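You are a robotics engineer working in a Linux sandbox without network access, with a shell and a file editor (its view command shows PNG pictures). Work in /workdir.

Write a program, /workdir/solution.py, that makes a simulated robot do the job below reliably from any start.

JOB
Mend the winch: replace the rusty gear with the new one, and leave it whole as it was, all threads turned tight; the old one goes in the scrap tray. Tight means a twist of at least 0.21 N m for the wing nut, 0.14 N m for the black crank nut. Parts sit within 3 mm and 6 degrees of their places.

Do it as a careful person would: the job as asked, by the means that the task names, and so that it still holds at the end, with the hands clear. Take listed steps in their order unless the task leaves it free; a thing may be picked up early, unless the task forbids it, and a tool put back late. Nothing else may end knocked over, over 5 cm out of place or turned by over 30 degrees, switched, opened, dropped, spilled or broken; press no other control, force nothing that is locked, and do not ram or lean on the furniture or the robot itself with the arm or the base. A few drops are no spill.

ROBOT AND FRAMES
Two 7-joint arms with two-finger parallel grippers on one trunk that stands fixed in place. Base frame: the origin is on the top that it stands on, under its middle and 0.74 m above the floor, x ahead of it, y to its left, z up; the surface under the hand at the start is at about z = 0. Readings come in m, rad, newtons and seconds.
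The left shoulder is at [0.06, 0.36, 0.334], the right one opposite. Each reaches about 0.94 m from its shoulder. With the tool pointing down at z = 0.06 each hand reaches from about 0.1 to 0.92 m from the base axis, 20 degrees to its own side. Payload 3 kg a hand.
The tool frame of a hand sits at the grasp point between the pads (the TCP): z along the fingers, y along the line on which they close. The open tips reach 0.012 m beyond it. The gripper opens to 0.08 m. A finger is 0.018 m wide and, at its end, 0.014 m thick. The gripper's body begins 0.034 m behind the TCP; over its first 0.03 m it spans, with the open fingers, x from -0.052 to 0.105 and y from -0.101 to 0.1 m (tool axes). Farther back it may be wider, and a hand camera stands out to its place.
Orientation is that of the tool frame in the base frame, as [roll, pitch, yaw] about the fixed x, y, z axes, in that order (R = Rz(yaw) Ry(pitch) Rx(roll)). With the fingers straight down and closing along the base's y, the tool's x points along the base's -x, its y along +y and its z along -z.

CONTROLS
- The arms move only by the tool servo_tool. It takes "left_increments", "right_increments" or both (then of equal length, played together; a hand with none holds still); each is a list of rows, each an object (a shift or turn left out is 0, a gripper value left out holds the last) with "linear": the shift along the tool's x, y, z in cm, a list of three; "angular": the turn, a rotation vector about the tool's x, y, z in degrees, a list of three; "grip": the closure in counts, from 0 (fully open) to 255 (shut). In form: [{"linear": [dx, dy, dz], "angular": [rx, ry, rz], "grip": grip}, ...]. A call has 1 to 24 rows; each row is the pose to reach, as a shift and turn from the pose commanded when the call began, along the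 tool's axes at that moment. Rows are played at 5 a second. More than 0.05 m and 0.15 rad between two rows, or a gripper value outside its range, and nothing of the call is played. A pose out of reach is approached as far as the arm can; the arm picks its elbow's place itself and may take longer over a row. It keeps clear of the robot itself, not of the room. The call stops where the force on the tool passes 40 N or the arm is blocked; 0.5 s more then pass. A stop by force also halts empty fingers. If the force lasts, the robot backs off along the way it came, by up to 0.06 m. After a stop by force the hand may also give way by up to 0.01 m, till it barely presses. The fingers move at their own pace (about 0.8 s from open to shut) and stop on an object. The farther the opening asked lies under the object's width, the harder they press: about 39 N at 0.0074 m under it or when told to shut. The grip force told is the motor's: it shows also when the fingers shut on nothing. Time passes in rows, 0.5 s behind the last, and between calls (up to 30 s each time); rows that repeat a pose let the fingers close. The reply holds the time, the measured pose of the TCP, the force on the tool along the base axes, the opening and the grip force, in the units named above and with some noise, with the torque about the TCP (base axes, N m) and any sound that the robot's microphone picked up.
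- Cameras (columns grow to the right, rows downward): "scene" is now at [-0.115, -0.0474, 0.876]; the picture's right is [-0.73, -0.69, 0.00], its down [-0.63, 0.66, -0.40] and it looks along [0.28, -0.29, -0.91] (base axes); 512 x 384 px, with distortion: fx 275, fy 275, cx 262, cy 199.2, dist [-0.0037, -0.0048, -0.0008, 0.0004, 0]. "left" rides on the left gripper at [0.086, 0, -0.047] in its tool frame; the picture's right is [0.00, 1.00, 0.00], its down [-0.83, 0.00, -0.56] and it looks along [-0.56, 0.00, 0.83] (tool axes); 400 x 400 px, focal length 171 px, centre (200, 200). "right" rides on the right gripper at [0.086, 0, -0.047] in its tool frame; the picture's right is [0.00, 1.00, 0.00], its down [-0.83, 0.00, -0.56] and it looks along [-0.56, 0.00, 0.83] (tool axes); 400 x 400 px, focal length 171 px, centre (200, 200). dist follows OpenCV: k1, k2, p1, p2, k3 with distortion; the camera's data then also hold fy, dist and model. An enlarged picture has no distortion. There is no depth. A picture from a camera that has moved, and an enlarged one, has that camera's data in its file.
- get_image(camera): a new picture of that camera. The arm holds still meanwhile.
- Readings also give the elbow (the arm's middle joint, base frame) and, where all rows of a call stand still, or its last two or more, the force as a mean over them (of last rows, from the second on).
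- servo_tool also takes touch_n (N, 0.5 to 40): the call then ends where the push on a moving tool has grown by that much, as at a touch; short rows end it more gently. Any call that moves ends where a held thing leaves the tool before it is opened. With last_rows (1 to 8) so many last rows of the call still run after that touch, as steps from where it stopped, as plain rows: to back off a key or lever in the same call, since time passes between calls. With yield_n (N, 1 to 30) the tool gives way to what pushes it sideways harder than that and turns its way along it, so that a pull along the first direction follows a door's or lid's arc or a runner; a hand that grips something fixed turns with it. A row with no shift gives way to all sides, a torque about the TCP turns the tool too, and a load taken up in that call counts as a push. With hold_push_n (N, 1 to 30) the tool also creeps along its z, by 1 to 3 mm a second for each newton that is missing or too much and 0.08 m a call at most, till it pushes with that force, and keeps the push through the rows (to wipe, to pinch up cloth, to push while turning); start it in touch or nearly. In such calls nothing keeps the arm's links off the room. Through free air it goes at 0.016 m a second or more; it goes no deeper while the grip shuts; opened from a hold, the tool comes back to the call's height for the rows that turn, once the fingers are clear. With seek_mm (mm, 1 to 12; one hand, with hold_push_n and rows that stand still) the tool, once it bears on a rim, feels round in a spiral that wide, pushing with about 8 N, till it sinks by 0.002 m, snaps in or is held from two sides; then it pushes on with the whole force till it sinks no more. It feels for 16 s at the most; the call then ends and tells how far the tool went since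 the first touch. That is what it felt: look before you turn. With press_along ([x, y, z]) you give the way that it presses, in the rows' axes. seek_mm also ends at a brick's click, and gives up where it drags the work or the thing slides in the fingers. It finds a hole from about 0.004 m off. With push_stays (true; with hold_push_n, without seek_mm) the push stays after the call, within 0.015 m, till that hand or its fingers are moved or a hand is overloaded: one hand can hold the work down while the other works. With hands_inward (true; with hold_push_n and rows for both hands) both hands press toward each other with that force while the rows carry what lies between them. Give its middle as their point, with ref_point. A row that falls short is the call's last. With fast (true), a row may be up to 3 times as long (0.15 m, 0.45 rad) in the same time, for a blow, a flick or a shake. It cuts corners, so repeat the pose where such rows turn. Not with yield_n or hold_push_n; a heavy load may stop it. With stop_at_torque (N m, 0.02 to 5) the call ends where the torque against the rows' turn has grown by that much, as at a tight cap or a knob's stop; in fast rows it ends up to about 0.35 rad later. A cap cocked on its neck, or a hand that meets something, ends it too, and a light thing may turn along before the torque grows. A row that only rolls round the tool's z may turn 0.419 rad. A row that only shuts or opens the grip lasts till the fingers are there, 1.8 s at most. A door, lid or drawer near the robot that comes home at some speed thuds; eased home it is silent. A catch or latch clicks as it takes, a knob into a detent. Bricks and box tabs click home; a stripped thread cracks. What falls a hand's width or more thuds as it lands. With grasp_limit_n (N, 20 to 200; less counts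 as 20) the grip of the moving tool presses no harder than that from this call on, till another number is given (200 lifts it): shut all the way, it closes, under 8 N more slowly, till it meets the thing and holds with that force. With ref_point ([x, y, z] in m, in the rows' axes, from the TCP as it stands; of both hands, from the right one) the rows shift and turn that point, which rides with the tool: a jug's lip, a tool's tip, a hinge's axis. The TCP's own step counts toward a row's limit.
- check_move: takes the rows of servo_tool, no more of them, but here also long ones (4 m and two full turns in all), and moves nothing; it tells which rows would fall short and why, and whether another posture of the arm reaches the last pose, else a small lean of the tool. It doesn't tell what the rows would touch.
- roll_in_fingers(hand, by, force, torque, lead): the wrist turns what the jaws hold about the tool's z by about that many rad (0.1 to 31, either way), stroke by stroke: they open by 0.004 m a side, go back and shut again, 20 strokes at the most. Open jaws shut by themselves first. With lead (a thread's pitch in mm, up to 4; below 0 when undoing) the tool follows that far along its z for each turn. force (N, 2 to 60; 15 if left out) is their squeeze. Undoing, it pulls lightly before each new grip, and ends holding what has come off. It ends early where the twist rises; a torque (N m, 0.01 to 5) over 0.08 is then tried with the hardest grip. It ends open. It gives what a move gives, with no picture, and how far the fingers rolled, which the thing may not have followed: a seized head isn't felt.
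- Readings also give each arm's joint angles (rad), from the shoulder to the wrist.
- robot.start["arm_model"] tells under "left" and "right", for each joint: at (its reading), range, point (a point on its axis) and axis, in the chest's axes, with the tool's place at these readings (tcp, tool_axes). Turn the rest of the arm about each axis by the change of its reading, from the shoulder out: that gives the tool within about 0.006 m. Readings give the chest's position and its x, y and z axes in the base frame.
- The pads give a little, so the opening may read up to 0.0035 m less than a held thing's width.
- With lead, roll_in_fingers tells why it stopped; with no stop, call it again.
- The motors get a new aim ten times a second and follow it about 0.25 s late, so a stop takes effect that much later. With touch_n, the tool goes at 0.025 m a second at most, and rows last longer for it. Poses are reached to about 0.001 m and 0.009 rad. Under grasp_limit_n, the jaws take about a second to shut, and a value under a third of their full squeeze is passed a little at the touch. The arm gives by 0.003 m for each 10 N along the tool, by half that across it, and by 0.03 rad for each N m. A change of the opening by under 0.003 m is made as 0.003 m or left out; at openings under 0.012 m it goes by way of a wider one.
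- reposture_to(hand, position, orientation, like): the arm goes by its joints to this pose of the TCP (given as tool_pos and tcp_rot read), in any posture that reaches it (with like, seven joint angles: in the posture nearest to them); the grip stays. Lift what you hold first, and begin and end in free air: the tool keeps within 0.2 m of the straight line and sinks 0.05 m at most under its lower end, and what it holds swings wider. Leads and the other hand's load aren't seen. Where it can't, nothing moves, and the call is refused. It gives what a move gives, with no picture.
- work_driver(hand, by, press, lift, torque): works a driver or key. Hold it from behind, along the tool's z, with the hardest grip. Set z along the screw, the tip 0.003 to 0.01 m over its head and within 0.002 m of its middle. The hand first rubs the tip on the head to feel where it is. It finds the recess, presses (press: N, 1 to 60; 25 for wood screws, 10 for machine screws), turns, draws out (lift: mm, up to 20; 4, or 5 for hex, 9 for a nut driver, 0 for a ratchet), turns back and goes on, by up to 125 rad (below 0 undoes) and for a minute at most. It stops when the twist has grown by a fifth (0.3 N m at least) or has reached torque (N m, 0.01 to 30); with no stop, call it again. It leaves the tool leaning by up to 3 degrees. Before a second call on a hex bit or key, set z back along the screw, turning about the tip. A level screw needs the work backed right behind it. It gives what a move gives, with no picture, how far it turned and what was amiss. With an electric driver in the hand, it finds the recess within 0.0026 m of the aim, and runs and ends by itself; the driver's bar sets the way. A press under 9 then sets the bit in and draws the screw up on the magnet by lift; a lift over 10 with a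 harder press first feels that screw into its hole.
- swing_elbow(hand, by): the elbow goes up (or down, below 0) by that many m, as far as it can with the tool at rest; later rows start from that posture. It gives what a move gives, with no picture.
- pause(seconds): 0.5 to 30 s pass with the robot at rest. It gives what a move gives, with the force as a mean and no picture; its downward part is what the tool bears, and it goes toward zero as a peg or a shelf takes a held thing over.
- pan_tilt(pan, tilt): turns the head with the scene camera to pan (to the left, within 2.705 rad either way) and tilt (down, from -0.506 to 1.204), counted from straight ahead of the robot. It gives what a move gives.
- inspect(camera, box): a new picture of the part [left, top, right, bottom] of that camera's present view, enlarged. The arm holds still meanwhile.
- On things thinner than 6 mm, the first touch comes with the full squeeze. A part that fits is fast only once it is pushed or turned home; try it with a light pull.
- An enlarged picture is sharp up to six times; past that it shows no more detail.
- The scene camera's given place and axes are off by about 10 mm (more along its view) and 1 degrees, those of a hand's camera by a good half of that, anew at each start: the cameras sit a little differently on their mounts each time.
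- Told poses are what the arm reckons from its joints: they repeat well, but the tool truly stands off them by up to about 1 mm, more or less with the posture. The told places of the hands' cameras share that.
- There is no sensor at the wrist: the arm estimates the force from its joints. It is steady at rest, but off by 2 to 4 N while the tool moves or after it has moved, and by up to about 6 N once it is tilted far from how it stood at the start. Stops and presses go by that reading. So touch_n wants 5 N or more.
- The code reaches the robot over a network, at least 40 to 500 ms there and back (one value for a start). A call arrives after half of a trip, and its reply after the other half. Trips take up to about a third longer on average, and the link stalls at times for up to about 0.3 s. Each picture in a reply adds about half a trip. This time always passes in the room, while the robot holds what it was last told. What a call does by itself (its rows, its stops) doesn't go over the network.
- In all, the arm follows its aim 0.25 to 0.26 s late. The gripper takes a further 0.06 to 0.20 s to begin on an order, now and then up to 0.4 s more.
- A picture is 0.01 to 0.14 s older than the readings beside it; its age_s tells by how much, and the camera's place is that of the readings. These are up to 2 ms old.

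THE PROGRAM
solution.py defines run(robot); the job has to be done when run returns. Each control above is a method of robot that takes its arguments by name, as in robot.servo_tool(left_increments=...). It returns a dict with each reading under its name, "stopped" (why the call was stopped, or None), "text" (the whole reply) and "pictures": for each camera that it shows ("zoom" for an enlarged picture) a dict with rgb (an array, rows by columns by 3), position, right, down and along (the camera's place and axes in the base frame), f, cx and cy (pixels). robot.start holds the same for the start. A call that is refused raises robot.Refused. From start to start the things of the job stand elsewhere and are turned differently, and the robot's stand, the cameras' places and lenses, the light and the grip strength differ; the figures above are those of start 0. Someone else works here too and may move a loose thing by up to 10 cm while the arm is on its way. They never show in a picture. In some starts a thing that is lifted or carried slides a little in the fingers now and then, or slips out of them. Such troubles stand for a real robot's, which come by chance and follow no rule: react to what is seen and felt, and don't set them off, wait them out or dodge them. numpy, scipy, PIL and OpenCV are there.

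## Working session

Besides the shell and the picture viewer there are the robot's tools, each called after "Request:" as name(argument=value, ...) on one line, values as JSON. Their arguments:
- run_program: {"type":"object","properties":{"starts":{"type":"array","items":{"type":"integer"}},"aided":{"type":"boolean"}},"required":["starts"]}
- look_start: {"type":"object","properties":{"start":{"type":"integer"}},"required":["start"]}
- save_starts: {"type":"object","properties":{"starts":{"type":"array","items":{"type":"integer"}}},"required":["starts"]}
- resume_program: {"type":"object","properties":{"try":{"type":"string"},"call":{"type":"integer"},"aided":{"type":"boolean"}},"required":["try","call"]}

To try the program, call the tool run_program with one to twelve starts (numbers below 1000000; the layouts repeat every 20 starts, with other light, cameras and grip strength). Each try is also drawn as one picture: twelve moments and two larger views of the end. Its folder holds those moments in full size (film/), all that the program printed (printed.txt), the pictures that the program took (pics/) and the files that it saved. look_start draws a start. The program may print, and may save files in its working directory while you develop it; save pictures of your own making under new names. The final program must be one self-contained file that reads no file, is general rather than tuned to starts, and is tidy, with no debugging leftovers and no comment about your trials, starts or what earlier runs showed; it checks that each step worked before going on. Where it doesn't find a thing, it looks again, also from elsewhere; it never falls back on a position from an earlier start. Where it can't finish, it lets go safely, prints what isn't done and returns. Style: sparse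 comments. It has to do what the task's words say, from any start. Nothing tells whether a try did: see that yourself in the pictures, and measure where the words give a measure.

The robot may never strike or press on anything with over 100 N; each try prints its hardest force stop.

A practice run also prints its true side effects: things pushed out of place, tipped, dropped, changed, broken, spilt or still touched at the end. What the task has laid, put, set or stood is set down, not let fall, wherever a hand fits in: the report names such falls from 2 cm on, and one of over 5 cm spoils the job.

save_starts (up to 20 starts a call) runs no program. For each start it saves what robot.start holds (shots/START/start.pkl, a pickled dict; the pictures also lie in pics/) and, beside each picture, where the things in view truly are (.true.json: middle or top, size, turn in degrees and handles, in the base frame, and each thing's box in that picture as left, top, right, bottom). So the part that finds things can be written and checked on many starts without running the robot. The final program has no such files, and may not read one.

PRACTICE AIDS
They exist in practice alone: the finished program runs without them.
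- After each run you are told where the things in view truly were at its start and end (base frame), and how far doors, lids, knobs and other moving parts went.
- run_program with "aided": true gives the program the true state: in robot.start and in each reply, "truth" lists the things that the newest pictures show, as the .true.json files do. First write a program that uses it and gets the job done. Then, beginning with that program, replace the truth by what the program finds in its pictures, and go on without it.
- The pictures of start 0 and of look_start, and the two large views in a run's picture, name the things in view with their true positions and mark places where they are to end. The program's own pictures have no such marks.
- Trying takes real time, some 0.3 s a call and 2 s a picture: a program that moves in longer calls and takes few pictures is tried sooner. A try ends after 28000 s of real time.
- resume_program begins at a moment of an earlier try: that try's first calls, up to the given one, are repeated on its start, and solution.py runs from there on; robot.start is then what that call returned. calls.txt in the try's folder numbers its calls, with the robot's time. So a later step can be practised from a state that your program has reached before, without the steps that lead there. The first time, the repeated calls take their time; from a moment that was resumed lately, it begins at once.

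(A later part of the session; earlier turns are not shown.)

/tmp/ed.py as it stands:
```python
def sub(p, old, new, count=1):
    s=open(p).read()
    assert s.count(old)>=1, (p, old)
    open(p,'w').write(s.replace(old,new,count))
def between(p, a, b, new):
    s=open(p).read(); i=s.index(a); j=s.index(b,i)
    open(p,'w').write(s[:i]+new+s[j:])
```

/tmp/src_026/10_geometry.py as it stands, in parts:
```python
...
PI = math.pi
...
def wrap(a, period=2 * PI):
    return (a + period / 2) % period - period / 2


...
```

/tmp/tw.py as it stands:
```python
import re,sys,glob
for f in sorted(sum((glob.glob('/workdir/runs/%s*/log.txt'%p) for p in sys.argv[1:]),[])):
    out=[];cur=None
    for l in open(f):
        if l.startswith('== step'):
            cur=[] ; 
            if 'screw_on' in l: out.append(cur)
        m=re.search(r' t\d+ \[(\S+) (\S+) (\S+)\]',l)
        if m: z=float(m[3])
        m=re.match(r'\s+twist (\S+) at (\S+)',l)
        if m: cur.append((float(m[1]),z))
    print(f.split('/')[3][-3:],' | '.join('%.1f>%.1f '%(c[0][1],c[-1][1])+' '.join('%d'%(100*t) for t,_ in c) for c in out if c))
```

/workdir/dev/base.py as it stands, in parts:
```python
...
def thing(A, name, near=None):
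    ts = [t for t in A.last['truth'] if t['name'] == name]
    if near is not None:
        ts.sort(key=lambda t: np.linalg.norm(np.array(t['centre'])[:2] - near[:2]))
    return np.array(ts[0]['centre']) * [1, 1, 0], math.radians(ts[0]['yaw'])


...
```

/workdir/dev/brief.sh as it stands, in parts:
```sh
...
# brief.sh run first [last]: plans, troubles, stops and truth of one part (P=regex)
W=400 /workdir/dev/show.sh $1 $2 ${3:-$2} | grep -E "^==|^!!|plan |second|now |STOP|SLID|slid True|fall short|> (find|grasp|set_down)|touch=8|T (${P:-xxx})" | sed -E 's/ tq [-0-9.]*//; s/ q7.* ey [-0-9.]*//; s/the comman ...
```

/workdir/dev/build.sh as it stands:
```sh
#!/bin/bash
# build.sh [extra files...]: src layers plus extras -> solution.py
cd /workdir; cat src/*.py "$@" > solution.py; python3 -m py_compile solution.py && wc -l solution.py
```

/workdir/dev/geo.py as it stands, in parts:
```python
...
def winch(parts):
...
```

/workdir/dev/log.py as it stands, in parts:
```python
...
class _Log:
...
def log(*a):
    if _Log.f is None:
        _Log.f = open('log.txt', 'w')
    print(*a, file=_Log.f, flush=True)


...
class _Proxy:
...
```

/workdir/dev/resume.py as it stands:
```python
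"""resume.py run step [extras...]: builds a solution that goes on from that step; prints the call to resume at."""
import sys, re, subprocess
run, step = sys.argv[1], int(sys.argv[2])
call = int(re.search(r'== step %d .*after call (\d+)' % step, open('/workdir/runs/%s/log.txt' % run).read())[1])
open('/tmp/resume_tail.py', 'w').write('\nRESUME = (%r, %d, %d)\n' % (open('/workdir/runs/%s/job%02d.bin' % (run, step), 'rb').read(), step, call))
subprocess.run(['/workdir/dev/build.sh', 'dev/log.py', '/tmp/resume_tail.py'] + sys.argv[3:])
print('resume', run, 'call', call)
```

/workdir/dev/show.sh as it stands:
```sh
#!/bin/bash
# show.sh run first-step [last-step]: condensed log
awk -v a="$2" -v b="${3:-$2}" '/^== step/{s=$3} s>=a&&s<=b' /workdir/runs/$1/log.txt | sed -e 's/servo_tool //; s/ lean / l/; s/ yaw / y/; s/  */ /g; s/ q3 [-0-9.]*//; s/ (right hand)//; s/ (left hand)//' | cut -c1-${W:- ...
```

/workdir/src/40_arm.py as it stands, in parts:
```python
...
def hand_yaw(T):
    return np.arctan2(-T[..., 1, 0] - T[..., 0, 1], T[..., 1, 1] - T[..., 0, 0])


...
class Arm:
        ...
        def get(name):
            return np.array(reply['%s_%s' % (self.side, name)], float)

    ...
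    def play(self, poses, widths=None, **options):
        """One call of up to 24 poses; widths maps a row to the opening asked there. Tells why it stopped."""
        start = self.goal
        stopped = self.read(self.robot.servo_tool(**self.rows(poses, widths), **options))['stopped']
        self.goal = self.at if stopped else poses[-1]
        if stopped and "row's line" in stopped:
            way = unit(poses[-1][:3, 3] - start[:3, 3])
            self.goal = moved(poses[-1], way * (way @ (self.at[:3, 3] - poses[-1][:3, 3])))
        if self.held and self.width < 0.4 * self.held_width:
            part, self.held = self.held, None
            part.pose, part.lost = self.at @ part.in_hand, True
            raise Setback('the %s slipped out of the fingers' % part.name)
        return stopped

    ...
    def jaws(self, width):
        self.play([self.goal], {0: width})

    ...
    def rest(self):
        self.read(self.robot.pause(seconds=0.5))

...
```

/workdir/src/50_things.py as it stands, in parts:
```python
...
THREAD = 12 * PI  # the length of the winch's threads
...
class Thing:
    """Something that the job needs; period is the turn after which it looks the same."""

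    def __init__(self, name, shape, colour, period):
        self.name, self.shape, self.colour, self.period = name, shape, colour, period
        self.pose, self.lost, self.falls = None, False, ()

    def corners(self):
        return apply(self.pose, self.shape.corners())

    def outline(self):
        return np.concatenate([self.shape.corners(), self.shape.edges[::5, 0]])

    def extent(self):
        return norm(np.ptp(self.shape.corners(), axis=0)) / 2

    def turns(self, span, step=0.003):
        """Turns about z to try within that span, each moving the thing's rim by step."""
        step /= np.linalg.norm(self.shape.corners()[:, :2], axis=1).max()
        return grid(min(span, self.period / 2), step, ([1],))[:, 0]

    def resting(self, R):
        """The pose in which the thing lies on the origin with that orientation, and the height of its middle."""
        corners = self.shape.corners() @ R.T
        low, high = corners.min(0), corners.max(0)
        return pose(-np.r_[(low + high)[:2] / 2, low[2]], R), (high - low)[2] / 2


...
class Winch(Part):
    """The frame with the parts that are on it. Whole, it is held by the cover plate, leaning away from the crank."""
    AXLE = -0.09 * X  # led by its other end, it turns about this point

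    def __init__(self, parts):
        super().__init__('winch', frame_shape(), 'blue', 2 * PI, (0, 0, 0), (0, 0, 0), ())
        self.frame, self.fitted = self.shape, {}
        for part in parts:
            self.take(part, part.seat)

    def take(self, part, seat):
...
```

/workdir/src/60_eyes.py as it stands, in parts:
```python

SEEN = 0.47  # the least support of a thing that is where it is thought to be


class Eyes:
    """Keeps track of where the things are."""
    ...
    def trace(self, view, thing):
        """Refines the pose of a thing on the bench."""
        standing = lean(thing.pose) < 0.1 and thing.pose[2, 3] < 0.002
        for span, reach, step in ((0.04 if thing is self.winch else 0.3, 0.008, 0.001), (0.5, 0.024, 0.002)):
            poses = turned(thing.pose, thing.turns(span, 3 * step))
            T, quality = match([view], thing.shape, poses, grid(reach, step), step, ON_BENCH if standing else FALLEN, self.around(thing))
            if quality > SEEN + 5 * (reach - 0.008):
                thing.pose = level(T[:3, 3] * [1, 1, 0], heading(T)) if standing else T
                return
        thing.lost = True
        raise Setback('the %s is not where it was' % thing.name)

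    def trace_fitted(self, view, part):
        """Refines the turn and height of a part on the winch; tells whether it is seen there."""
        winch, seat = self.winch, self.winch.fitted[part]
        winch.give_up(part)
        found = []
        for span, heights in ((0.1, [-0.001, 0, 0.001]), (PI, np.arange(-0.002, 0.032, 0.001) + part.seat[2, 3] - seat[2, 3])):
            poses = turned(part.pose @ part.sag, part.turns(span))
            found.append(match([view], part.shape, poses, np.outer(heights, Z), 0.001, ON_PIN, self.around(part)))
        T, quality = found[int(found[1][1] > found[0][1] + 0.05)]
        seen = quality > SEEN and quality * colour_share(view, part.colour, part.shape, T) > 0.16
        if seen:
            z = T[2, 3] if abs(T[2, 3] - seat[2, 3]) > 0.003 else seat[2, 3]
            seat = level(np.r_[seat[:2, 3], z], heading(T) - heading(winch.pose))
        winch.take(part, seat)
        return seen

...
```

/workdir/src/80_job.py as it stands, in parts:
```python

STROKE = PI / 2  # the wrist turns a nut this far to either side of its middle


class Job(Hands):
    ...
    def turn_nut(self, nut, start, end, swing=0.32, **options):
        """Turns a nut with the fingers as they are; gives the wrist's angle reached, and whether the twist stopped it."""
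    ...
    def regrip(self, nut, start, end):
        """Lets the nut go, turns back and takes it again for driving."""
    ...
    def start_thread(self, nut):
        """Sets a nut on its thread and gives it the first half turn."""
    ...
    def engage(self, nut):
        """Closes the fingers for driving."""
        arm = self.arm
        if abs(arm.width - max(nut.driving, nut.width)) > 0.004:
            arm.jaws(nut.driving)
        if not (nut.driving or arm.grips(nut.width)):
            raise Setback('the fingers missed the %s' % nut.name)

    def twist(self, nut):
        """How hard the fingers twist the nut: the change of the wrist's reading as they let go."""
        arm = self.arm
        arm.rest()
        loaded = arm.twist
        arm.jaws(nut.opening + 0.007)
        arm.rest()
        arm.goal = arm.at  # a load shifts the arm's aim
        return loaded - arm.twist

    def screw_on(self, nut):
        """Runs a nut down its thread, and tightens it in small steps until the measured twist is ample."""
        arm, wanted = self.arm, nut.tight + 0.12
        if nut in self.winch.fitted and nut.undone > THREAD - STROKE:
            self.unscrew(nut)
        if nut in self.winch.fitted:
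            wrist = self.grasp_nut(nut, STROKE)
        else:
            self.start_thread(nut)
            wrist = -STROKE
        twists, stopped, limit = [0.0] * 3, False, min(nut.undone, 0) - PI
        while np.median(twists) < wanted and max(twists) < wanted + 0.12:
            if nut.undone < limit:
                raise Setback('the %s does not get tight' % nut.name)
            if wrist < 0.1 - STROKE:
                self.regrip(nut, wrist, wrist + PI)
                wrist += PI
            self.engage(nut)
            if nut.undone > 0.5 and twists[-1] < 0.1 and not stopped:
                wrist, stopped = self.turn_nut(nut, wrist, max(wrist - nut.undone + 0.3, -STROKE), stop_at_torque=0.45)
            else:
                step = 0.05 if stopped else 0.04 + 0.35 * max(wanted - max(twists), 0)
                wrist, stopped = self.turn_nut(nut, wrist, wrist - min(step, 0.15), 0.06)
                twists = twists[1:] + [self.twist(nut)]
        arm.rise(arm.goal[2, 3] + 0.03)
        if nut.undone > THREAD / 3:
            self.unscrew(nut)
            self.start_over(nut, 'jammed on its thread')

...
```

```bash
cd /workdir; grep -v 'T wing\|T new\|T rusty\|T winch cover\|pause\|scrap' runs/047_start204/log.txt | sed -e 's/servo_tool //; s/ lean / l/; s/ yaw / y/; s/  */ /g; s/ q3 .*//' | cut -c1-110
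```

```text
 #701 right=1 t1239 [204.6 34.4 114.8] y-167.1 l0.3 f[-0. 1. 2.] tq 0.02 w 28.4
 T winch frame [0.208, 0.063, 0.055] y-96.0 t0 z0.0
 #702 right=1 t1240 [204.5 34.4 115.2] y-169.4 l0.1 f[ -2. 1. -14.] tq 0.36 w 28.4
 T winch frame [0.208, 0.063, 0.055] y-97.0 t0 z0.0
 #705 right=1 t1244 [204.1 34.4 115.0] y-169.4 l0.1 f[-1. 0. 1.] tq -0.15 w 46.4
 T winch frame [0.207, 0.063, 0.055] y-97.0 t0 z0.0
## 0.34 0.31 -0.16 -> 0.47
 #707 right=1 t1247 [204.1 34.4 115.0] y-169.4 l0.1 f[-0. 0. 1.] tq -0.16 w 28.4
 #708 right=1 t1247 [204.2 34.3 115.2] y-171.3 l0.3 f[ -4. 3. -13.] tq 0.52 w 28.4
 T winch frame [0.208, 0.063, 0.055] y-98.0 t0 z0.0
 #711 right=1 t1252 [203.7 34.2 114.9] y-171.4 l0.2 f[-1. 2. 2.] tq -0.03 w 46.4
 T winch frame [0.207, 0.063, 0.055] y-98.0 t0 z0.0
## 0.39 0.35 -0.03 -> 0.38
 #713 right=1 t1254 [203.7 34.2 114.9] y-171.4 l0.2 f[-1. 2. 1.] tq -0.07 w 28.4
 #714 right=1 t1255 [204.2 34.2 115.3] y-173.5 l0.2 f[ -3. 2. -13.] tq 0.44 w 28.8
 T winch frame [0.208, 0.063, 0.055] y-98.0 t0 z0.0
 #717 right=1 t1258 [203.9 34.3 115.1] y-173.4 l0.2 f[-1. 0. 0.] tq 0.19 w 45.7
 T winch frame [0.207, 0.063, 0.055] y-98.0 t0 z0.0
## 0.44 0.44 0.19 -> 0.25
 #719 right=1 t1261 [203.9 34.2 115.1] y-173.4 l0.2 f[-1. 0. 0.] tq 0.20 w 28.8
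 #720 right=1 t1262 [204.7 34.1 115.7] y-176.2 l0.1 f[ -4. 4. -14.] tq 0.28 w 28.8
 T winch frame [0.208, 0.063, 0.055] y-98.0 t0 z0.0
 #723 right=1 t1265 [204.4 34.2 115.5] y-176.1 l0.1 f[-0. 1. 1.] tq 0.00 w 46.1
 T winch frame [0.207, 0.063, 0.055] y-98.0 t0 z0.0
## 0.27 0.27 0.00 -> 0.27
 #725 right=1 t1268 [204.4 34.2 115.4] y-176.0 l0.1 f[-0. 1. 1.] tq 0.00 w 28.8
 #726 right=1 t1268 [204.4 34.1 116.0] y-179.0 l0.3 f[ -3. 2. -14.] tq 0.33 w 29.2
 T winch frame [0.208, 0.063, 0.055] y-98.0 t0 z0.0
 #729 right=1 t1272 [204.4 34.1 115.9] y-178.9 l0.3 f[-0. 0. 1.] tq -0.16 w 46.1
## 0.32 0.32 -0.15 -> 0.47
 #731 right=1 t1274 [204.5 34.1 115.9] y-178.9 l0.3 f[-0. 0. 2.] tq -0.16 w 29.2
 #732 right=1 t1275 [204.7 34.1 116.2] y178.9 l0.1 f[ -5. 1. -12.] tq 0.22 w 29.2
 #735 right=1 t1278 [204.7 34.2 116.2] y178.9 l0.1 f[-1. 1. 1.] tq -0.09 w 46.1
## 0.21 0.21 -0.09 -> 0.30
 #737 right=1 t1281 [204.7 34.1 116.2] y178.9 l0.1 f[-1. 1. 1.] tq -0.10 w 29.2
 #738 right=1 t1282 [204.9 34.1 116.3] y176.8 l0.2 f[ -4. 2. -11.] tq 0.34 w 29.2
 #741 right=1 t1285 [204.9 34.1 116.2] y176.8 l0.2 f[-2. 1. 2.] tq 0.02 w 46.1
## 0.34 0.33 0.02 -> 0.31
 #743 right=1 t1287 [204.9 34.0 116.2] y176.8 l0.2 f[-1. 1. 2.] tq 0.03 w 29.2
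 #744 right=1 t1288 [205.3 34.0 116.5] y173.9 l0.4 f[ -3. -1. -12.] tq 0.42 w 29.2
 #747 right=1 t1292 [205.3 34.0 116.5] y173.9 l0.4 f[-1. -0. 2.] tq 0.19 w 46.1
## 0.40 0.41 0.19 -> 0.22
 #749 right=1 t1294 [205.3 33.9 116.5] y173.9 l0.3 f[-1. -0. 2.] tq 0.19 w 29.2
 #750 right=1 t1295 [205.3 33.9 116.7] y172.0 l0.1 f[ -3. -1. -10.] tq 0.35 w 29.2
 #753 right=1 t1299 [205.4 34.1 116.7] y171.8 l0.0 f[-0. 0. 2.] tq -0.20 w 46.1
## 0.34 0.32 -0.20 -> 0.52
```

```bash
cd /workdir; python3 /tmp/tw.py 041 042 043 044 | cut -c1-220; W=130 dev/show.sh 042_start204 13 | grep -v '> twist\|^ T' | tail -30
```

```text
204 
204 
218 
218 
```

```bash
cd /workdir; W=130 dev/show.sh 040_start202 12 | grep -v '> twist\|^ T' | tail -58 | sed 's/ q7 .*ey [-0-9.]*//' | cut -c1-120
```

```text
 #509 right=1 t1034 [340.7 -215.9 86.8] y83.1 l0.6 f[-1. 1. -0.] tq -0.08 w 5.9
 #510 right=3 t1036 [339.0 -221.1 150.4] y82.3 l0.0 f[-0. -0. -2.] tq -0.12 w 5.9
 #511 right=1 t1037 [341.0 -215.6 155.6] y83.2 l0.0 f[ 1. -0. -1.] tq -0.07 w 5.9
 > grasp right wing nut 
 #512 right=1 t1038 [339.6 -220.3 134.7] y82.8 l0.1 f[0. 0. 0.] tq 0.06 w 16.9
 #513 swing_elbow hand=right by=0.2 t1040 [339.7 -220.4 134.7] y82.8 l0.1 f[ 0. 0. -0.] tq 0.04 w 16.9
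 #515 inspect camer=right box=[0, 0, 269, 269]
 match n2164 [344.3 -290.6 -0.0] y-78.0 l0.0 q 0.36 (0.5s)
 match n2164 [342.4 -290.6 0.0] y-75.4 l0.0 q 0.53 (0.8s)
!! Trying again: the winch is not where it was
 > recover
 #516 right=1 t1044 [339.7 -220.4 134.7] y82.8 l0.1 f[ 0. 0. -0.] tq 0.04 w 23.0
 #517 right=1 t1045 [339.3 -220.5 155.2] y82.8 l0.0 f[ 0. 1. -1.] tq -0.03 w 23.0
 #518 right=1 t1046 [340.0 -220.1 155.0] y82.8 l0.1 f[-0. 1. -1.] tq 0.02 w 23.0
 > find winch
 #519 right=1 t1047 [355.2 -235.3 155.2] y76.5 l0.1 f[-0. 0. -1.] tq 0.01 w 23.0
 #520 swing_elbow hand=right by=0.2 t1049 [355.2 -235.3 155.1] y76.5 l0.1 f[-0. 0. -1.] tq 0.07 w 23.0
 #521 right=1 t1050 [362.0 -254.3 155.1] y69.7 l0.1 f[-0. 2. -1.] tq -0.13 w 23.0
 #522 swing_elbow hand=right by=0.2 t1051 [362.2 -254.0 155.0] y69.8 l0.1 f[ 0. 1. -1.] tq -0.12 w 23.0
 #523 right=1 t1052 [368.6 -274.1 155.0] y63.5 l0.1 f[ 1. 2. -1.] tq -0.17 w 23.0
 #524 swing_elbow hand=right by=0.2 t1053 [368.6 -273.8 154.9] y63.6 l0.1 f[ 1. 2. -1.] tq -0.17 w 23.0
 #525 right=2 t1054 [364.7 -295.5 200.3] y57.3 l0.1 f[0. 0. 0.] tq -0.22 w 23.0
 > guesses right winch 0.1200
 #527 inspect camer=right box=[43, 0, 373, 330]
 #529 inspect camer=right box=[52, 0, 367, 315]
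 match n2164 [342.9 -290.6 -0.0] y-75.5 l0.0 q 0.70 (1.7s)
 #531 inspect camer=right box=[6, 0, 399, 393]
 match n2164 [343.0 -290.7 -0.0] y-75.6 l0.0 q 0.69 (1.6s)
 #533 inspect camer=right box=[0, 0, 355, 355]
 match n2164 [520.6 -367.0 0.0] y83.5 l0.0 q 0.29 (1.7s)
 #534 right=14 t1070 [365.6 -295.2 199.6] y154.8 l0.2 f[-1. -0. 0.] tq -0.17 w 23.0
 #535 swing_elbow hand=right by=0.2 t1072 [365.6 -295.4 199.7] y154.5 l0.2 f[-0. -0. 1.] tq -0.15 w 23.0
 > second_look right winch 
 #537 inspect camer=right box=[128, 75, 299, 246]
 match n2164 [342.8 -290.5 -0.0] y-75.4 l0.0 q 0.66 (1.9s)
 match n2164 [343.1 -290.3 -0.1] y-75.5 l0.4 q 0.66 (2.2s)
 second 0.65 [342.8 -290.5 -0.0] y-75.4 l0.0
 > second_look right winch 
 #539 inspect camer=right box=[128, 75, 299, 246]
 match n2164 [342.9 -290.5 -0.0] y-75.4 l0.0 q 0.66 (2.2s)
 match n2164 [343.1 -290.3 -0.2] y-75.5 l0.5 q 0.65 (2.1s)
 second 0.64 [342.9 -290.5 -0.0] y-75.4 l0.0
 > grasp right wing nut 
 #540 right=10 t1086 [324.4 -217.1 134.4] y87.6 l0.1 f[0. 0. 0.] tq -0.27 w 16.9
 #542 inspect camer=right box=[0, 0, 269, 269]
 match n2164 [343.5 -291.4 -0.0] y-75.2 l0.0 q 0.57 (0.8s)
 > trace_fitted wing nut
 match n298 [324.3 -217.9 59.1] y97.2 l0.4 q 0.51 (0.1s)
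 match n298 [324.3 -217.9 59.1] y126.3 l0.6 q 0.67 (0.1s)
 #543 right=6 t1091 [324.7 -217.6 135.1] y126.3 l0.2 f[ 1. 0. -1.] tq 0.00 w 16.9
 #544 right=16 touch=8 t1095 [324.9 -217.4 81.9] y126.3 l0.2 f[0. 1. 0.] tq 0.02 w 16.9
 #545 right=1 t1097 [324.7 -217.6 81.8] y126.2 l0.2 f[-2. 2. 2.] tq -0.09 w 2.3
 #546 right=1 t1098 [324.8 -217.6 81.8] y126.2 l0.2 f[0. 1. 0.] tq 0.01 w 14.2
 #547 right=1 t1099 [324.7 -217.6 81.8] y126.1 l0.2 f[-0. 2. 2.] tq -0.05 w 2.3
 #548 right=4 t1101 [324.7 -217.6 81.8] y115.5 l0.1 f[2. 3. 1.] tq 0.75 w 2.5
 #550 right=1 t1103 [323.7 -218.1 81.9] y114.3 l0.1 f[0. 1. 0.] tq 0.01 w 18.4
 twist 0.64 at -91
 #552 right=1 t1106 [323.6 -218.2 111.2] y114.3 l0.1 f[ 1. 1. -1.] tq -0.07 w 18.4
```

```bash
cd /workdir; W=400 dev/show.sh 040_start202 12 | grep -v '> twist\|^ T\|^ twist' | awk '/#4[5-9][0-9]|#50[0-9]/' | sed 's/ q7 .*ey [-0-9.]*//; s/right=/r/; s/ t[0-9]* / /' | cut -c1-200 | tail -34
```

```text
 #454 r3 [340.2 -219.5 82.7] y141.5 l0.2 f[-4. 5. 9.] tq 0.15 w 2.2
 #456 r1 [340.0 -219.7 82.7] y141.5 l0.2 f[-0. 1. 0.] tq -0.12 w 19.3
 #458 r1 [339.3 -220.8 82.2] y141.5 l0.4 f[-3. -4. 2.] tq -0.07 w 2.3
 #459 r2 [339.6 -220.3 82.3] y136.9 l0.3 f[ 2. 1. -0.] tq 0.20 w 2.3
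 #461 r1 [339.5 -220.8 82.3] y136.8 l0.0 f[-0. 0. 0.] tq -0.13 w 18.4
 #463 r1 [339.6 -220.7 82.3] y137.1 l0.2 f[2. 2. 0.] tq 0.01 w 2.5
 #464 r1 [339.7 -220.4 82.3] y134.9 l0.4 f[2. 3. 0.] tq -0.04 w 2.5
 #466 r1 [339.5 -220.8 82.2] y134.4 l0.1 f[ 0. -0. 0.] tq -0.03 w 18.5
 #468 r1 [339.6 -220.6 82.1] y134.7 l0.1 f[1. 0. 0.] tq 0.14 w 2.7
 #469 r4 [338.8 -219.5 82.4] y123.5 l0.2 f[ 5. 7. -0.] tq 0.14 w 3.1
 #471 r1 [338.8 -219.2 82.7] y123.7 l0.6 f[ 1. 1. -0.] tq -0.02 w 18.9
 #473 r1 [337.0 -220.8 81.9] y123.8 l0.9 f[-5. -4. 2.] tq 0.17 w 2.3
 #474 r3 [338.3 -220.3 82.0] y114.6 l0.6 f[-2. 2. 2.] tq 0.40 w 2.7
 #476 r1 [338.2 -220.4 82.1] y114.4 l0.4 f[ 1. 1. -1.] tq 0.15 w 18.5
 #478 r1 [337.6 -221.0 81.7] y114.7 l0.6 f[-0. -1. -0.] tq 0.17 w 2.9
 #479 r3 [338.5 -220.4 81.7] y106.8 l0.6 f[-2. 2. -0.] tq 0.26 w 3.1
 #481 r1 [339.3 -220.9 82.2] y106.2 l0.3 f[ 1. 1. -0.] tq -0.09 w 19.1
 #483 r1 [338.8 -221.1 82.0] y106.6 l0.1 f[ 1. 1. -0.] tq 0.15 w 3.4
 #484 r1 [339.0 -221.0 82.1] y104.7 l0.1 f[ 4. 2. -0.] tq 0.15 w 3.6
 #486 r1 [338.9 -220.9 82.2] y104.1 l0.3 f[ 1. 1. -0.] tq -0.14 w 18.5
 #488 r1 [338.8 -221.0 82.1] y104.5 l0.2 f[1. 5. 0.] tq 0.06 w 3.8
 #489 r1 [339.1 -220.9 82.2] y101.5 l0.5 f[ 2. 5. -0.] tq 0.00 w 4.0
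 #491 r1 [338.8 -220.7 82.3] y101.9 l0.9 f[ 0. 1. -0.] tq -0.02 w 18.7
 #493 r1 [339.0 -220.7 82.3] y102.4 l1.2 f[3. 2. 0.] tq 0.18 w 3.8
 #494 r4 [340.3 -219.7 83.0] y89.7 l0.2 f[ 2. 6. -1.] tq 0.44 w 4.1
 #496 r1 [341.3 -220.6 83.5] y90.0 l0.5 f[ 3. -4. 3.] tq -0.02 w 18.4
 #498 r1 [339.6 -219.8 84.0] y90.4 l0.9 f[-2. 1. 4.] tq 0.16 w 4.1
 #499 r1 [339.7 -219.5 84.0] y87.6 l0.2 f[-4. 4. 12.] tq 0.37 w 4.1
 #501 r1 [340.6 -219.7 84.9] y87.9 l0.5 f[ 3. -2. 3.] tq 0.12 w 18.2
 #503 r1 [338.8 -218.4 85.4] y88.3 l0.8 f[-2. 2. 4.] tq 0.17 w 3.6
 #504 r2 [339.3 -218.3 85.4] y83.1 l0.2 f[-5. 7. 16.] tq 0.20 w 3.6
 #506 r1 [341.9 -216.1 87.6] y83.2 l0.6 f[ 3. -1. 2.] tq -0.13 w 18.5
 #508 r1 [340.4 -216.1 86.7] y83.1 l0.6 f[-1. 2. -0.] tq -0.12 w 0.0
 #509 r1 [340.7 -215.9 86.8] y83.1 l0.6 f[-1. 1. -0.] tq -0.08 w 5.9
```

```bash
cd /workdir; grep -l roll_in dev/*.py runs/*/calls.txt 2>/dev/null | head; grep -n -i 'roll' dev/x_*.py | cut -c1-200 | head; sed -n '/^def knob_shape/,/^def /p' src/20_shapes.py; for r in $(grep -l roll_in runs/*/calls.txt | head -3); do grep -h -i 'roll' $(dirname $r)/printed.txt | cut -c1-330 | head -5; done
```

```text
runs/005_start5/calls.txt
runs/006_start5/calls.txt
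def knob_shape():
    s = Shape(0.0015, 0.0005).cylinder(0, 0, 0.0148, 0, 0.0148, 'foot sides')
    return s.ring(0, 0, 0.0133, 0.016).ring(0, 0, 0.004, 0, -Z)


def crank_shape():
roll t 71.8 p [334.6 167.1 117.1] yaw -74.5 f [ 0.5 -1.9 -1.1] tq [ 0.07 -0.1  -0.24] w 0.0454 g 0.1 stop None ['fingers rolled: -14.504', 'strokes: 6']
roll t 133.9 p [334.6 167.3 119.6] yaw -74.0 f [ 0.  -1.   0.2] tq [ 0.06 -0.11 -0.06] w 0.0454 g 0.1 stop None ['fingers rolled: -12.566', 'strokes: 5']
roll t 193.7 p [334.1 167.  126.9] yaw -74.1 f [ 0.1 -1.  -0.3] tq [ 0.1  -0.06 -0.17] w 0.0294 g 27.1 stop it has come off its thread and is still held ['fingers rolled: -12.566', 'strokes: 5', 'stopped: it has come off its thread and is still held']
```

```bash
cd /workdir; python3 - <<'E'
import sys; sys.path.insert(0,'/tmp')
from ed import *
p='src/80_job.py'
sub(p,"""        arm.goal = arm.at  # a load shifts the arm's aim
""","")
E
cat > /tmp/x_knob.py <<'E'

def _yaws():
    t = {x['name']: x for x in _Log.reply.get('truth', []) if 'centre' in x}
    return ' '.join('%s %s/%s' % (k[-5:], t[k]['yaw'], t[k]['tilt']) for k in ('winch frame', 'winch crank', 'black crank nut') if k in t)


def run(robot):
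    Job.__init__ = _resumed_init
    job = Job(_Proxy(robot))
    arm, nut = job.arm, job.knob
    job.start_thread(nut)
    wrist = -STROKE
    while nut.undone > 1.05:
        if wrist < 0.1 - STROKE:
            job.regrip(nut, wrist, wrist + PI); wrist += PI
        wrist, stopped = job.turn_nut(nut, wrist, max(wrist - nut.undone + 1.0, -STROKE))
    log('MARK', _Log.calls)
    job.regrip(nut, wrist, 0.8); wrist = 0.8
    for k in range(17):
        job.engage(nut)
        wrist, stopped = job.turn_nut(nut, wrist, wrist - 0.1, 0.06)
        arm.rest(); a, f, y = arm.twist, arm.force, hand_yaw(arm.at)
        arm.jaws(0.046)
        arm.rest(); c = arm.twist
        robot.get_image(camera=arm.side)
        _Log.reply = robot.pause(seconds=0.5)
        log('## %4.0f: %.2f %.2f -> %.2f' % (math.degrees(nut.undone), a, c, a - c), f.round(0), 'back %.2f z %.1f' % (math.degrees(wrap(hand_yaw(arm.at) - y)), arm.at[2, 3] * 1000), _yaws())
E
python3 dev/resume.py 046_start204 15 /tmp/x_knob.py
```

```text
2051 solution.py
resume 046_start204 call 606
```

Request:
resume_program(try="046_start204", call=606, aided=true)

```text
start 204: the program ran to its end; ended at 1297 s after 168 calls; force stops 0; side effects: none; picture: runs/048_start204/film.png
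truly, at the start (base frame, m): winch frame middle [0.263, 0.213, 0.055], turned -107.0 degrees; new gear middle [0.321, 0.057, 0.044], turned 31.0 degrees; winch cover plate middle [0.263, 0.213, 0.06], turned -107.0 degrees; winch crank middle [0.288, 0.175, 0.106], turned -107.0 degrees; wing nut middle [0.286, 0.286, 0.067], turned -107.0 degrees; wing nut middle [0.24, 0.141, 0.067], turned -107.0 degrees; black crank nut middle [0.254, 0.185, 0.108], turned -107.0 degrees; winch scrap top [0.263, -0.165, 0.004], turned -174.0 degrees; leaflet middle [0.473, 0.249, 0.133], turned -94.0 degrees; oil can middle [0.63, 0.58, 0.093], turned -75.0 degrees; scrap tray middle [0.263, -0.165, 0.018], turned -174.0 degrees
truly, at the end (base frame, m): winch frame middle [0.208, 0.064, 0.055], turned -96.0 degrees; new gear middle [0.205, 0.035, 0.056], turned 141.0 degrees; winch cover plate middle [0.208, 0.065, 0.06], turned -96.0 degrees; winch crank middle [0.239, 0.029, 0.106], turned -100.0 degrees; wing nut middle [0.216, 0.139, 0.067], turned -8.0 degrees; wing nut middle [0.201, -0.012, 0.068], turned 1.0 degrees; black crank nut middle [0.205, 0.035, 0.108], turned -92.0 degrees; scrap tray middle [0.263, -0.165, 0.018], turned -174.0 degrees; leaflet middle [0.473, 0.249, 0.133], turned -94.0 degrees; oil can middle [0.63, 0.58, 0.093], turned -75.0 degrees
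```

```bash
cd /workdir; grep '##\|MARK\|Trace' runs/048_start204/log.txt
```

```text
MARK 655
##   52: -0.08 -0.04 -> -0.04 [0. 2. 1.] back 0.00 z 115.8 frame -95.0/0 crank -99.0/3 k nut -41.0/0
##   46: -0.09 -0.03 -> -0.06 [-1.  1.  1.] back -0.52 z 115.7 frame -95.0/0 crank -99.0/3 k nut -47.0/0
##   40: -0.13 -0.14 -> 0.01 [-1.  1.  2.] back 0.00 z 115.6 frame -95.0/0 crank -99.0/3 k nut -52.0/0
##   34: -0.05 -0.06 -> 0.01 [-1.  1.  1.] back 0.00 z 115.5 frame -95.0/0 crank -100.0/3 k nut -58.0/0
##   29: -0.10 -0.13 -> 0.03 [-1.  1.  1.] back 0.00 z 116.5 frame -95.0/0 crank -100.0/3 k nut -64.0/0
##   23: 0.13 0.08 -> 0.05 [0. 1. 0.] back 0.00 z 116.4 frame -95.0/0 crank -100.0/3 k nut -69.0/0
##   17: 0.18 0.09 -> 0.09 [0. 1. 2.] back 0.00 z 116.3 frame -95.0/0 crank -100.0/3 k nut -75.0/0
##   11: 0.05 -0.10 -> 0.15 [-0. -0.  0.] back 0.00 z 116.2 frame -95.0/0 crank -100.0/2 k nut -81.0/0
##    6: 0.35 0.13 -> 0.22 [ 0. -0.  2.] back -0.29 z 116.1 frame -95.0/0 crank -100.0/2 k nut -86.0/0
##    0: 0.22 -0.01 -> 0.23 [ 0. -0.  2.] back -0.46 z 116.1 frame -95.0/0 crank -100.0/2 k nut -91.0/0
##   -6: 0.25 -0.07 -> 0.32 [-1.  5. -0.] back -0.97 z 115.9 frame -95.0/0 crank -100.0/2 k nut -91.0/0
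##  -11: 0.39 -0.18 -> 0.57 [0. 2. 3.] back -1.03 z 116.1 frame -96.0/0 crank -100.0/2 k nut -92.0/0
##  -17: 0.44 0.03 -> 0.41 [4. 1. 2.] back -0.52 z 116.0 frame -96.0/0 crank -100.0/2 k nut -92.0/0
##  -23: 0.15 -0.11 -> 0.26 [1. 0. 2.] back -0.52 z 116.0 frame -96.0/0 crank -100.0/2 k nut -92.0/0
##  -29: 0.07 -0.05 -> 0.12 [-0. -1.  1.] back 0.00 z 116.0 frame -96.0/0 crank -100.0/2 k nut -92.0/0
##  -34: 0.34 0.06 -> 0.28 [-2. -1.  1.] back -0.52 z 116.0 frame -96.0/0 crank -100.0/2 k nut -92.0/0
##  -40: 0.63 0.06 -> 0.57 [-0. -1.  2.] back -1.15 z 116.0 frame -96.0/0 crank -100.0/2 k nut -92.0/0
```

```bash
cd /workdir; python3 - <<'E'
import sys; sys.path.insert(0,'/tmp')
from ed import *
p='src/80_job.py'
between(p,"    def screw_on(self, nut):","        if nut in self.winch.fitted and nut.undone > THREAD - STROKE:",'''    def screw_on(self, nut):
        """Runs a nut down its thread, and tightens it in small steps until it is firm, or tight and turning no farther."""
        arm = self.arm
''')
sub(p,"""        twists, stopped, limit = [0.0] * 3, False, min(nut.undone, 0) - PI
        while np.median(twists) < wanted and max(twists) < wanted + 0.12:
""","""        twists, stopped, limit = [0.0], False, min(nut.undone, 0) - PI
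        while twists[-1] < FIRM and sum(twist > nut.tight + 0.05 for twist in twists) < 12:
""")
sub(p,"""                step = 0.05 if stopped else 0.04 + 0.35 * max(wanted - max(twists), 0)
                wrist, stopped = self.turn_nut(nut, wrist, wrist - min(step, 0.15), 0.06)
                twists = twists[1:] + [self.twist(nut)]
""","""                step = 0.05 if stopped or max(twists[-3:]) > 0.15 else 0.12
                wrist, stopped = self.turn_nut(nut, wrist, wrist - step, 0.06)
                twists.append(self.twist(nut))
""")
sub(p,"""STROKE = PI / 2  # the wrist turns a nut this far to either side of its middle
""","""STROKE = PI / 2  # the wrist turns a nut this far to either side of its middle
FIRM = 0.43  # N m: tight for any of the nuts, with room for the friction of the part under it
""")
E
W=170 dev/show.sh 046_start204 16 | grep -v '^ T' | sed 's/ q7 .*ey [-0-9.]*//; s/ tq [-0-9.]*//' | grep -n 'match\|!!\|plan\|> grasp\|second' | cut -c1-130 | head -50; ls runs/046_start204/pics | tail -32 | grep png | tr '\n' ' '
```

```text
3: > plan_slide 
10: plan ('left', '[83.0 0.0 59.0] y0.0 l34.4', '[252.5 217.8 -0.0] yaw -101.6 lean 0.0')
11: > grasp left winch 
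16: match n3034 [207.0 64.5 0.0] y-96.3 l0.0 q 0.55 (1.3s)
20: match n3034 [207.1 63.4 0.0] y-96.0 l0.0 q 0.47 (0.9s)
21: match n3034 [207.1 63.3 0.0] y-96.0 l0.0 q 0.47 (1.2s)
22:!! Trying again: the winch is not where it was
33: match n3034 [207.6 64.3 -0.0] y-96.2 l0.0 q 0.61 (2.4s)
35: match n3034 [207.9 64.4 0.0] y-96.0 l0.0 q 0.63 (2.1s)
37: match n3034 [402.7 67.7 0.0] y159.2 l0.0 q 0.20 (1.9s)
40: > second_look left winch 
42: match n3034 [205.3 64.0 -0.0] y-96.1 l0.0 q 0.49 (2.7s)
43: match n3034 [207.1 62.6 -2.6] y-95.9 l0.6 q 0.50 (2.8s)
44: second 0.50 [205.3 64.0 -0.0] y-96.1 l0.0
45: > second_look left winch 
47: match n3034 [205.5 63.9 0.0] y-95.9 l0.0 q 0.51 (3.0s)
48: match n3034 [206.8 62.4 -3.5] y-96.3 l0.4 q 0.50 (2.7s)
49: second 0.54 [205.5 63.9 0.0] y-95.9 l0.0
53: match n3034 [205.3 64.4 0.0] y-96.1 l0.0 q 0.68 (3.2s)
55: match n3034 [205.5 63.9 0.0] y-95.9 l0.0 q 0.71 (2.6s)
57: match n3034 [388.0 135.3 0.0] y-102.7 l0.0 q 0.36 (2.7s)
61: > second_look left winch 
63: match n3034 [207.6 62.9 -0.0] y-96.5 l0.0 q 0.50 (3.7s)
64: match n3034 [205.6 63.3 -2.4] y-96.3 l1.0 q 0.54 (2.9s)
65: second 0.52 [207.6 62.9 -0.0] y-96.5 l0.0
66: > second_look left winch 
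68: match n3034 [207.6 63.0 0.0] y-96.4 l0.0 q 0.52 (3.1s)
69: match n3034 [205.8 63.1 -2.3] y-96.4 l0.7 q 0.56 (2.6s)
70: second 0.59 [207.6 63.0 0.0] y-96.4 l0.0
74: match n3034 [207.7 62.4 0.0] y-96.3 l0.0 q 0.68 (2.2s)
76: match n3034 [207.7 62.4 0.0] y-96.4 l0.0 q 0.71 (2.5s)
78: match n3034 [207.8 62.5 0.0] y-96.3 l0.0 q 0.70 (2.2s)
80: > second_look left winch 
82: match n3034 [206.0 65.3 -0.0] y-96.0 l0.0 q 0.48 (2.9s)
83: match n3034 [205.8 64.0 -3.2] y-96.2 l0.6 q 0.54 (2.7s)
84: second 0.48 [206.0 65.3 -0.0] y-96.0 l0.0
85: > second_look left winch 
87: match n3034 [207.6 62.5 0.0] y-96.6 l0.0 q 0.49 (3.3s)
88: match n3034 [205.8 63.8 -3.0] y-96.1 l0.5 q 0.56 (2.8s)
89: second 0.48 [205.8 63.8 -3.0] y-96.1 l0.5
90: > second_look left winch 
92: match n3034 [207.5 62.9 -0.0] y-96.9 l0.0 q 0.48 (2.8s)
93: match n3034 [205.8 63.8 -3.2] y-96.2 l0.6 q 0.55 (2.8s)
94: second 0.48 [205.8 63.8 -3.2] y-96.2 l0.6
96: > plan_slide 
98: plan ('left', '[83.0 0.0 59.0] y0.0 l34.4', '[253.4 216.2 0.0] yaw -101.7 lean 0.0')
99: > grasp left winch 
102: match n3034 [207.2 64.4 0.0] y-96.4 l0.0 q 0.54 (0.9s)
106: match n3034 [207.2 64.2 0.0] y-96.3 l0.0 q 0.48 (0.9s)
115: match n3034 [251.8 213.1 -0.3] y-102.2 l0.3 q 0.46 (0.9s)
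853_zoom.png 855_zoom.png 857_zoom.png 860_zoom.png 862_zoom.png 864_zoom.png 866_zoom.png 868_zoom.png 870_zoom.png 875_zoom.png 877_zoom.png 879_zoom.png 881_zoom.png 883_zoom.png 888_zoom.png 890_zoom.png 
```

```bash
cd /workdir; grep -n 'SEEN' src/*.py | cut -c1-150; python3 - <<'E'
import sys; sys.path.insert(0,'/tmp')
from ed import *
p='src/60_eyes.py'
sub(p,"""SEEN = 0.47  # the least support of a thing that is where it is thought to be


""","")
sub(p,"quality > SEEN + 5 *","quality > thing.SEEN + 5 *")
sub(p,"quality > SEEN and","quality > part.SEEN and")
sub('src/70_hands.py',"quality > SEEN +","quality > thing.SEEN +")
p='src/50_things.py'
sub(p,'''looks the same."""
''','''looks the same."""
    SEEN = 0.47  # the least support in a picture, if it is where it is thought to be
''')
sub(p,"""    AXLE = -0.09 * X""","""    SEEN = 0.41
    AXLE = -0.09 * X""")
E
dev/build.sh dev/log.py; cat dev/sum.sh
```

```text
src/60_eyes.py:3:SEEN = 0.47  # the least support of a thing that is where it is thought to be
src/60_eyes.py:74:            if quality > SEEN + 5 * (reach - 0.008):
src/60_eyes.py:89:        seen = quality > SEEN and quality * colour_share(view, part.colour, part.shape, T) > 0.16
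src/70_hands.py:120:            if quality > SEEN + 0.05 + 0.1 * (reach < 0.2):
2022 solution.py
#!/bin/bash
# sum.sh run-prefix: one block per run
for r in /workdir/runs/$1*; do
 echo "$(basename $r) tw: $(grep -E '^     twist|^== step' $r/log.txt | awk '/^==/{if(t)printf "%s ",t; t=""} /twist/{t=$2"@"$4} END{print t}') wig $(grep -c 'hold_=4' $r/log.txt) rep $(grep -c reposture $r/log.txt) slid $(grep -c 'slid True' $r/log.txt)/$(grep -c 'SLID?' $r/log.txt) short $(grep -c 'fall short' $r/log.txt) minq $(grep -A1 -E 'inspect' $r/log.txt | grep -oE 'q 0\.[0-9]+' | sort | head -3 | tr -d 'q' | tr '\n' ' ') $(grep -o 'hardest press.*' $r/log.txt | tail -1) $(grep -oE 'limit at [0-9]+ N' $r/log.txt | tr '\n' ' ')"
done
```

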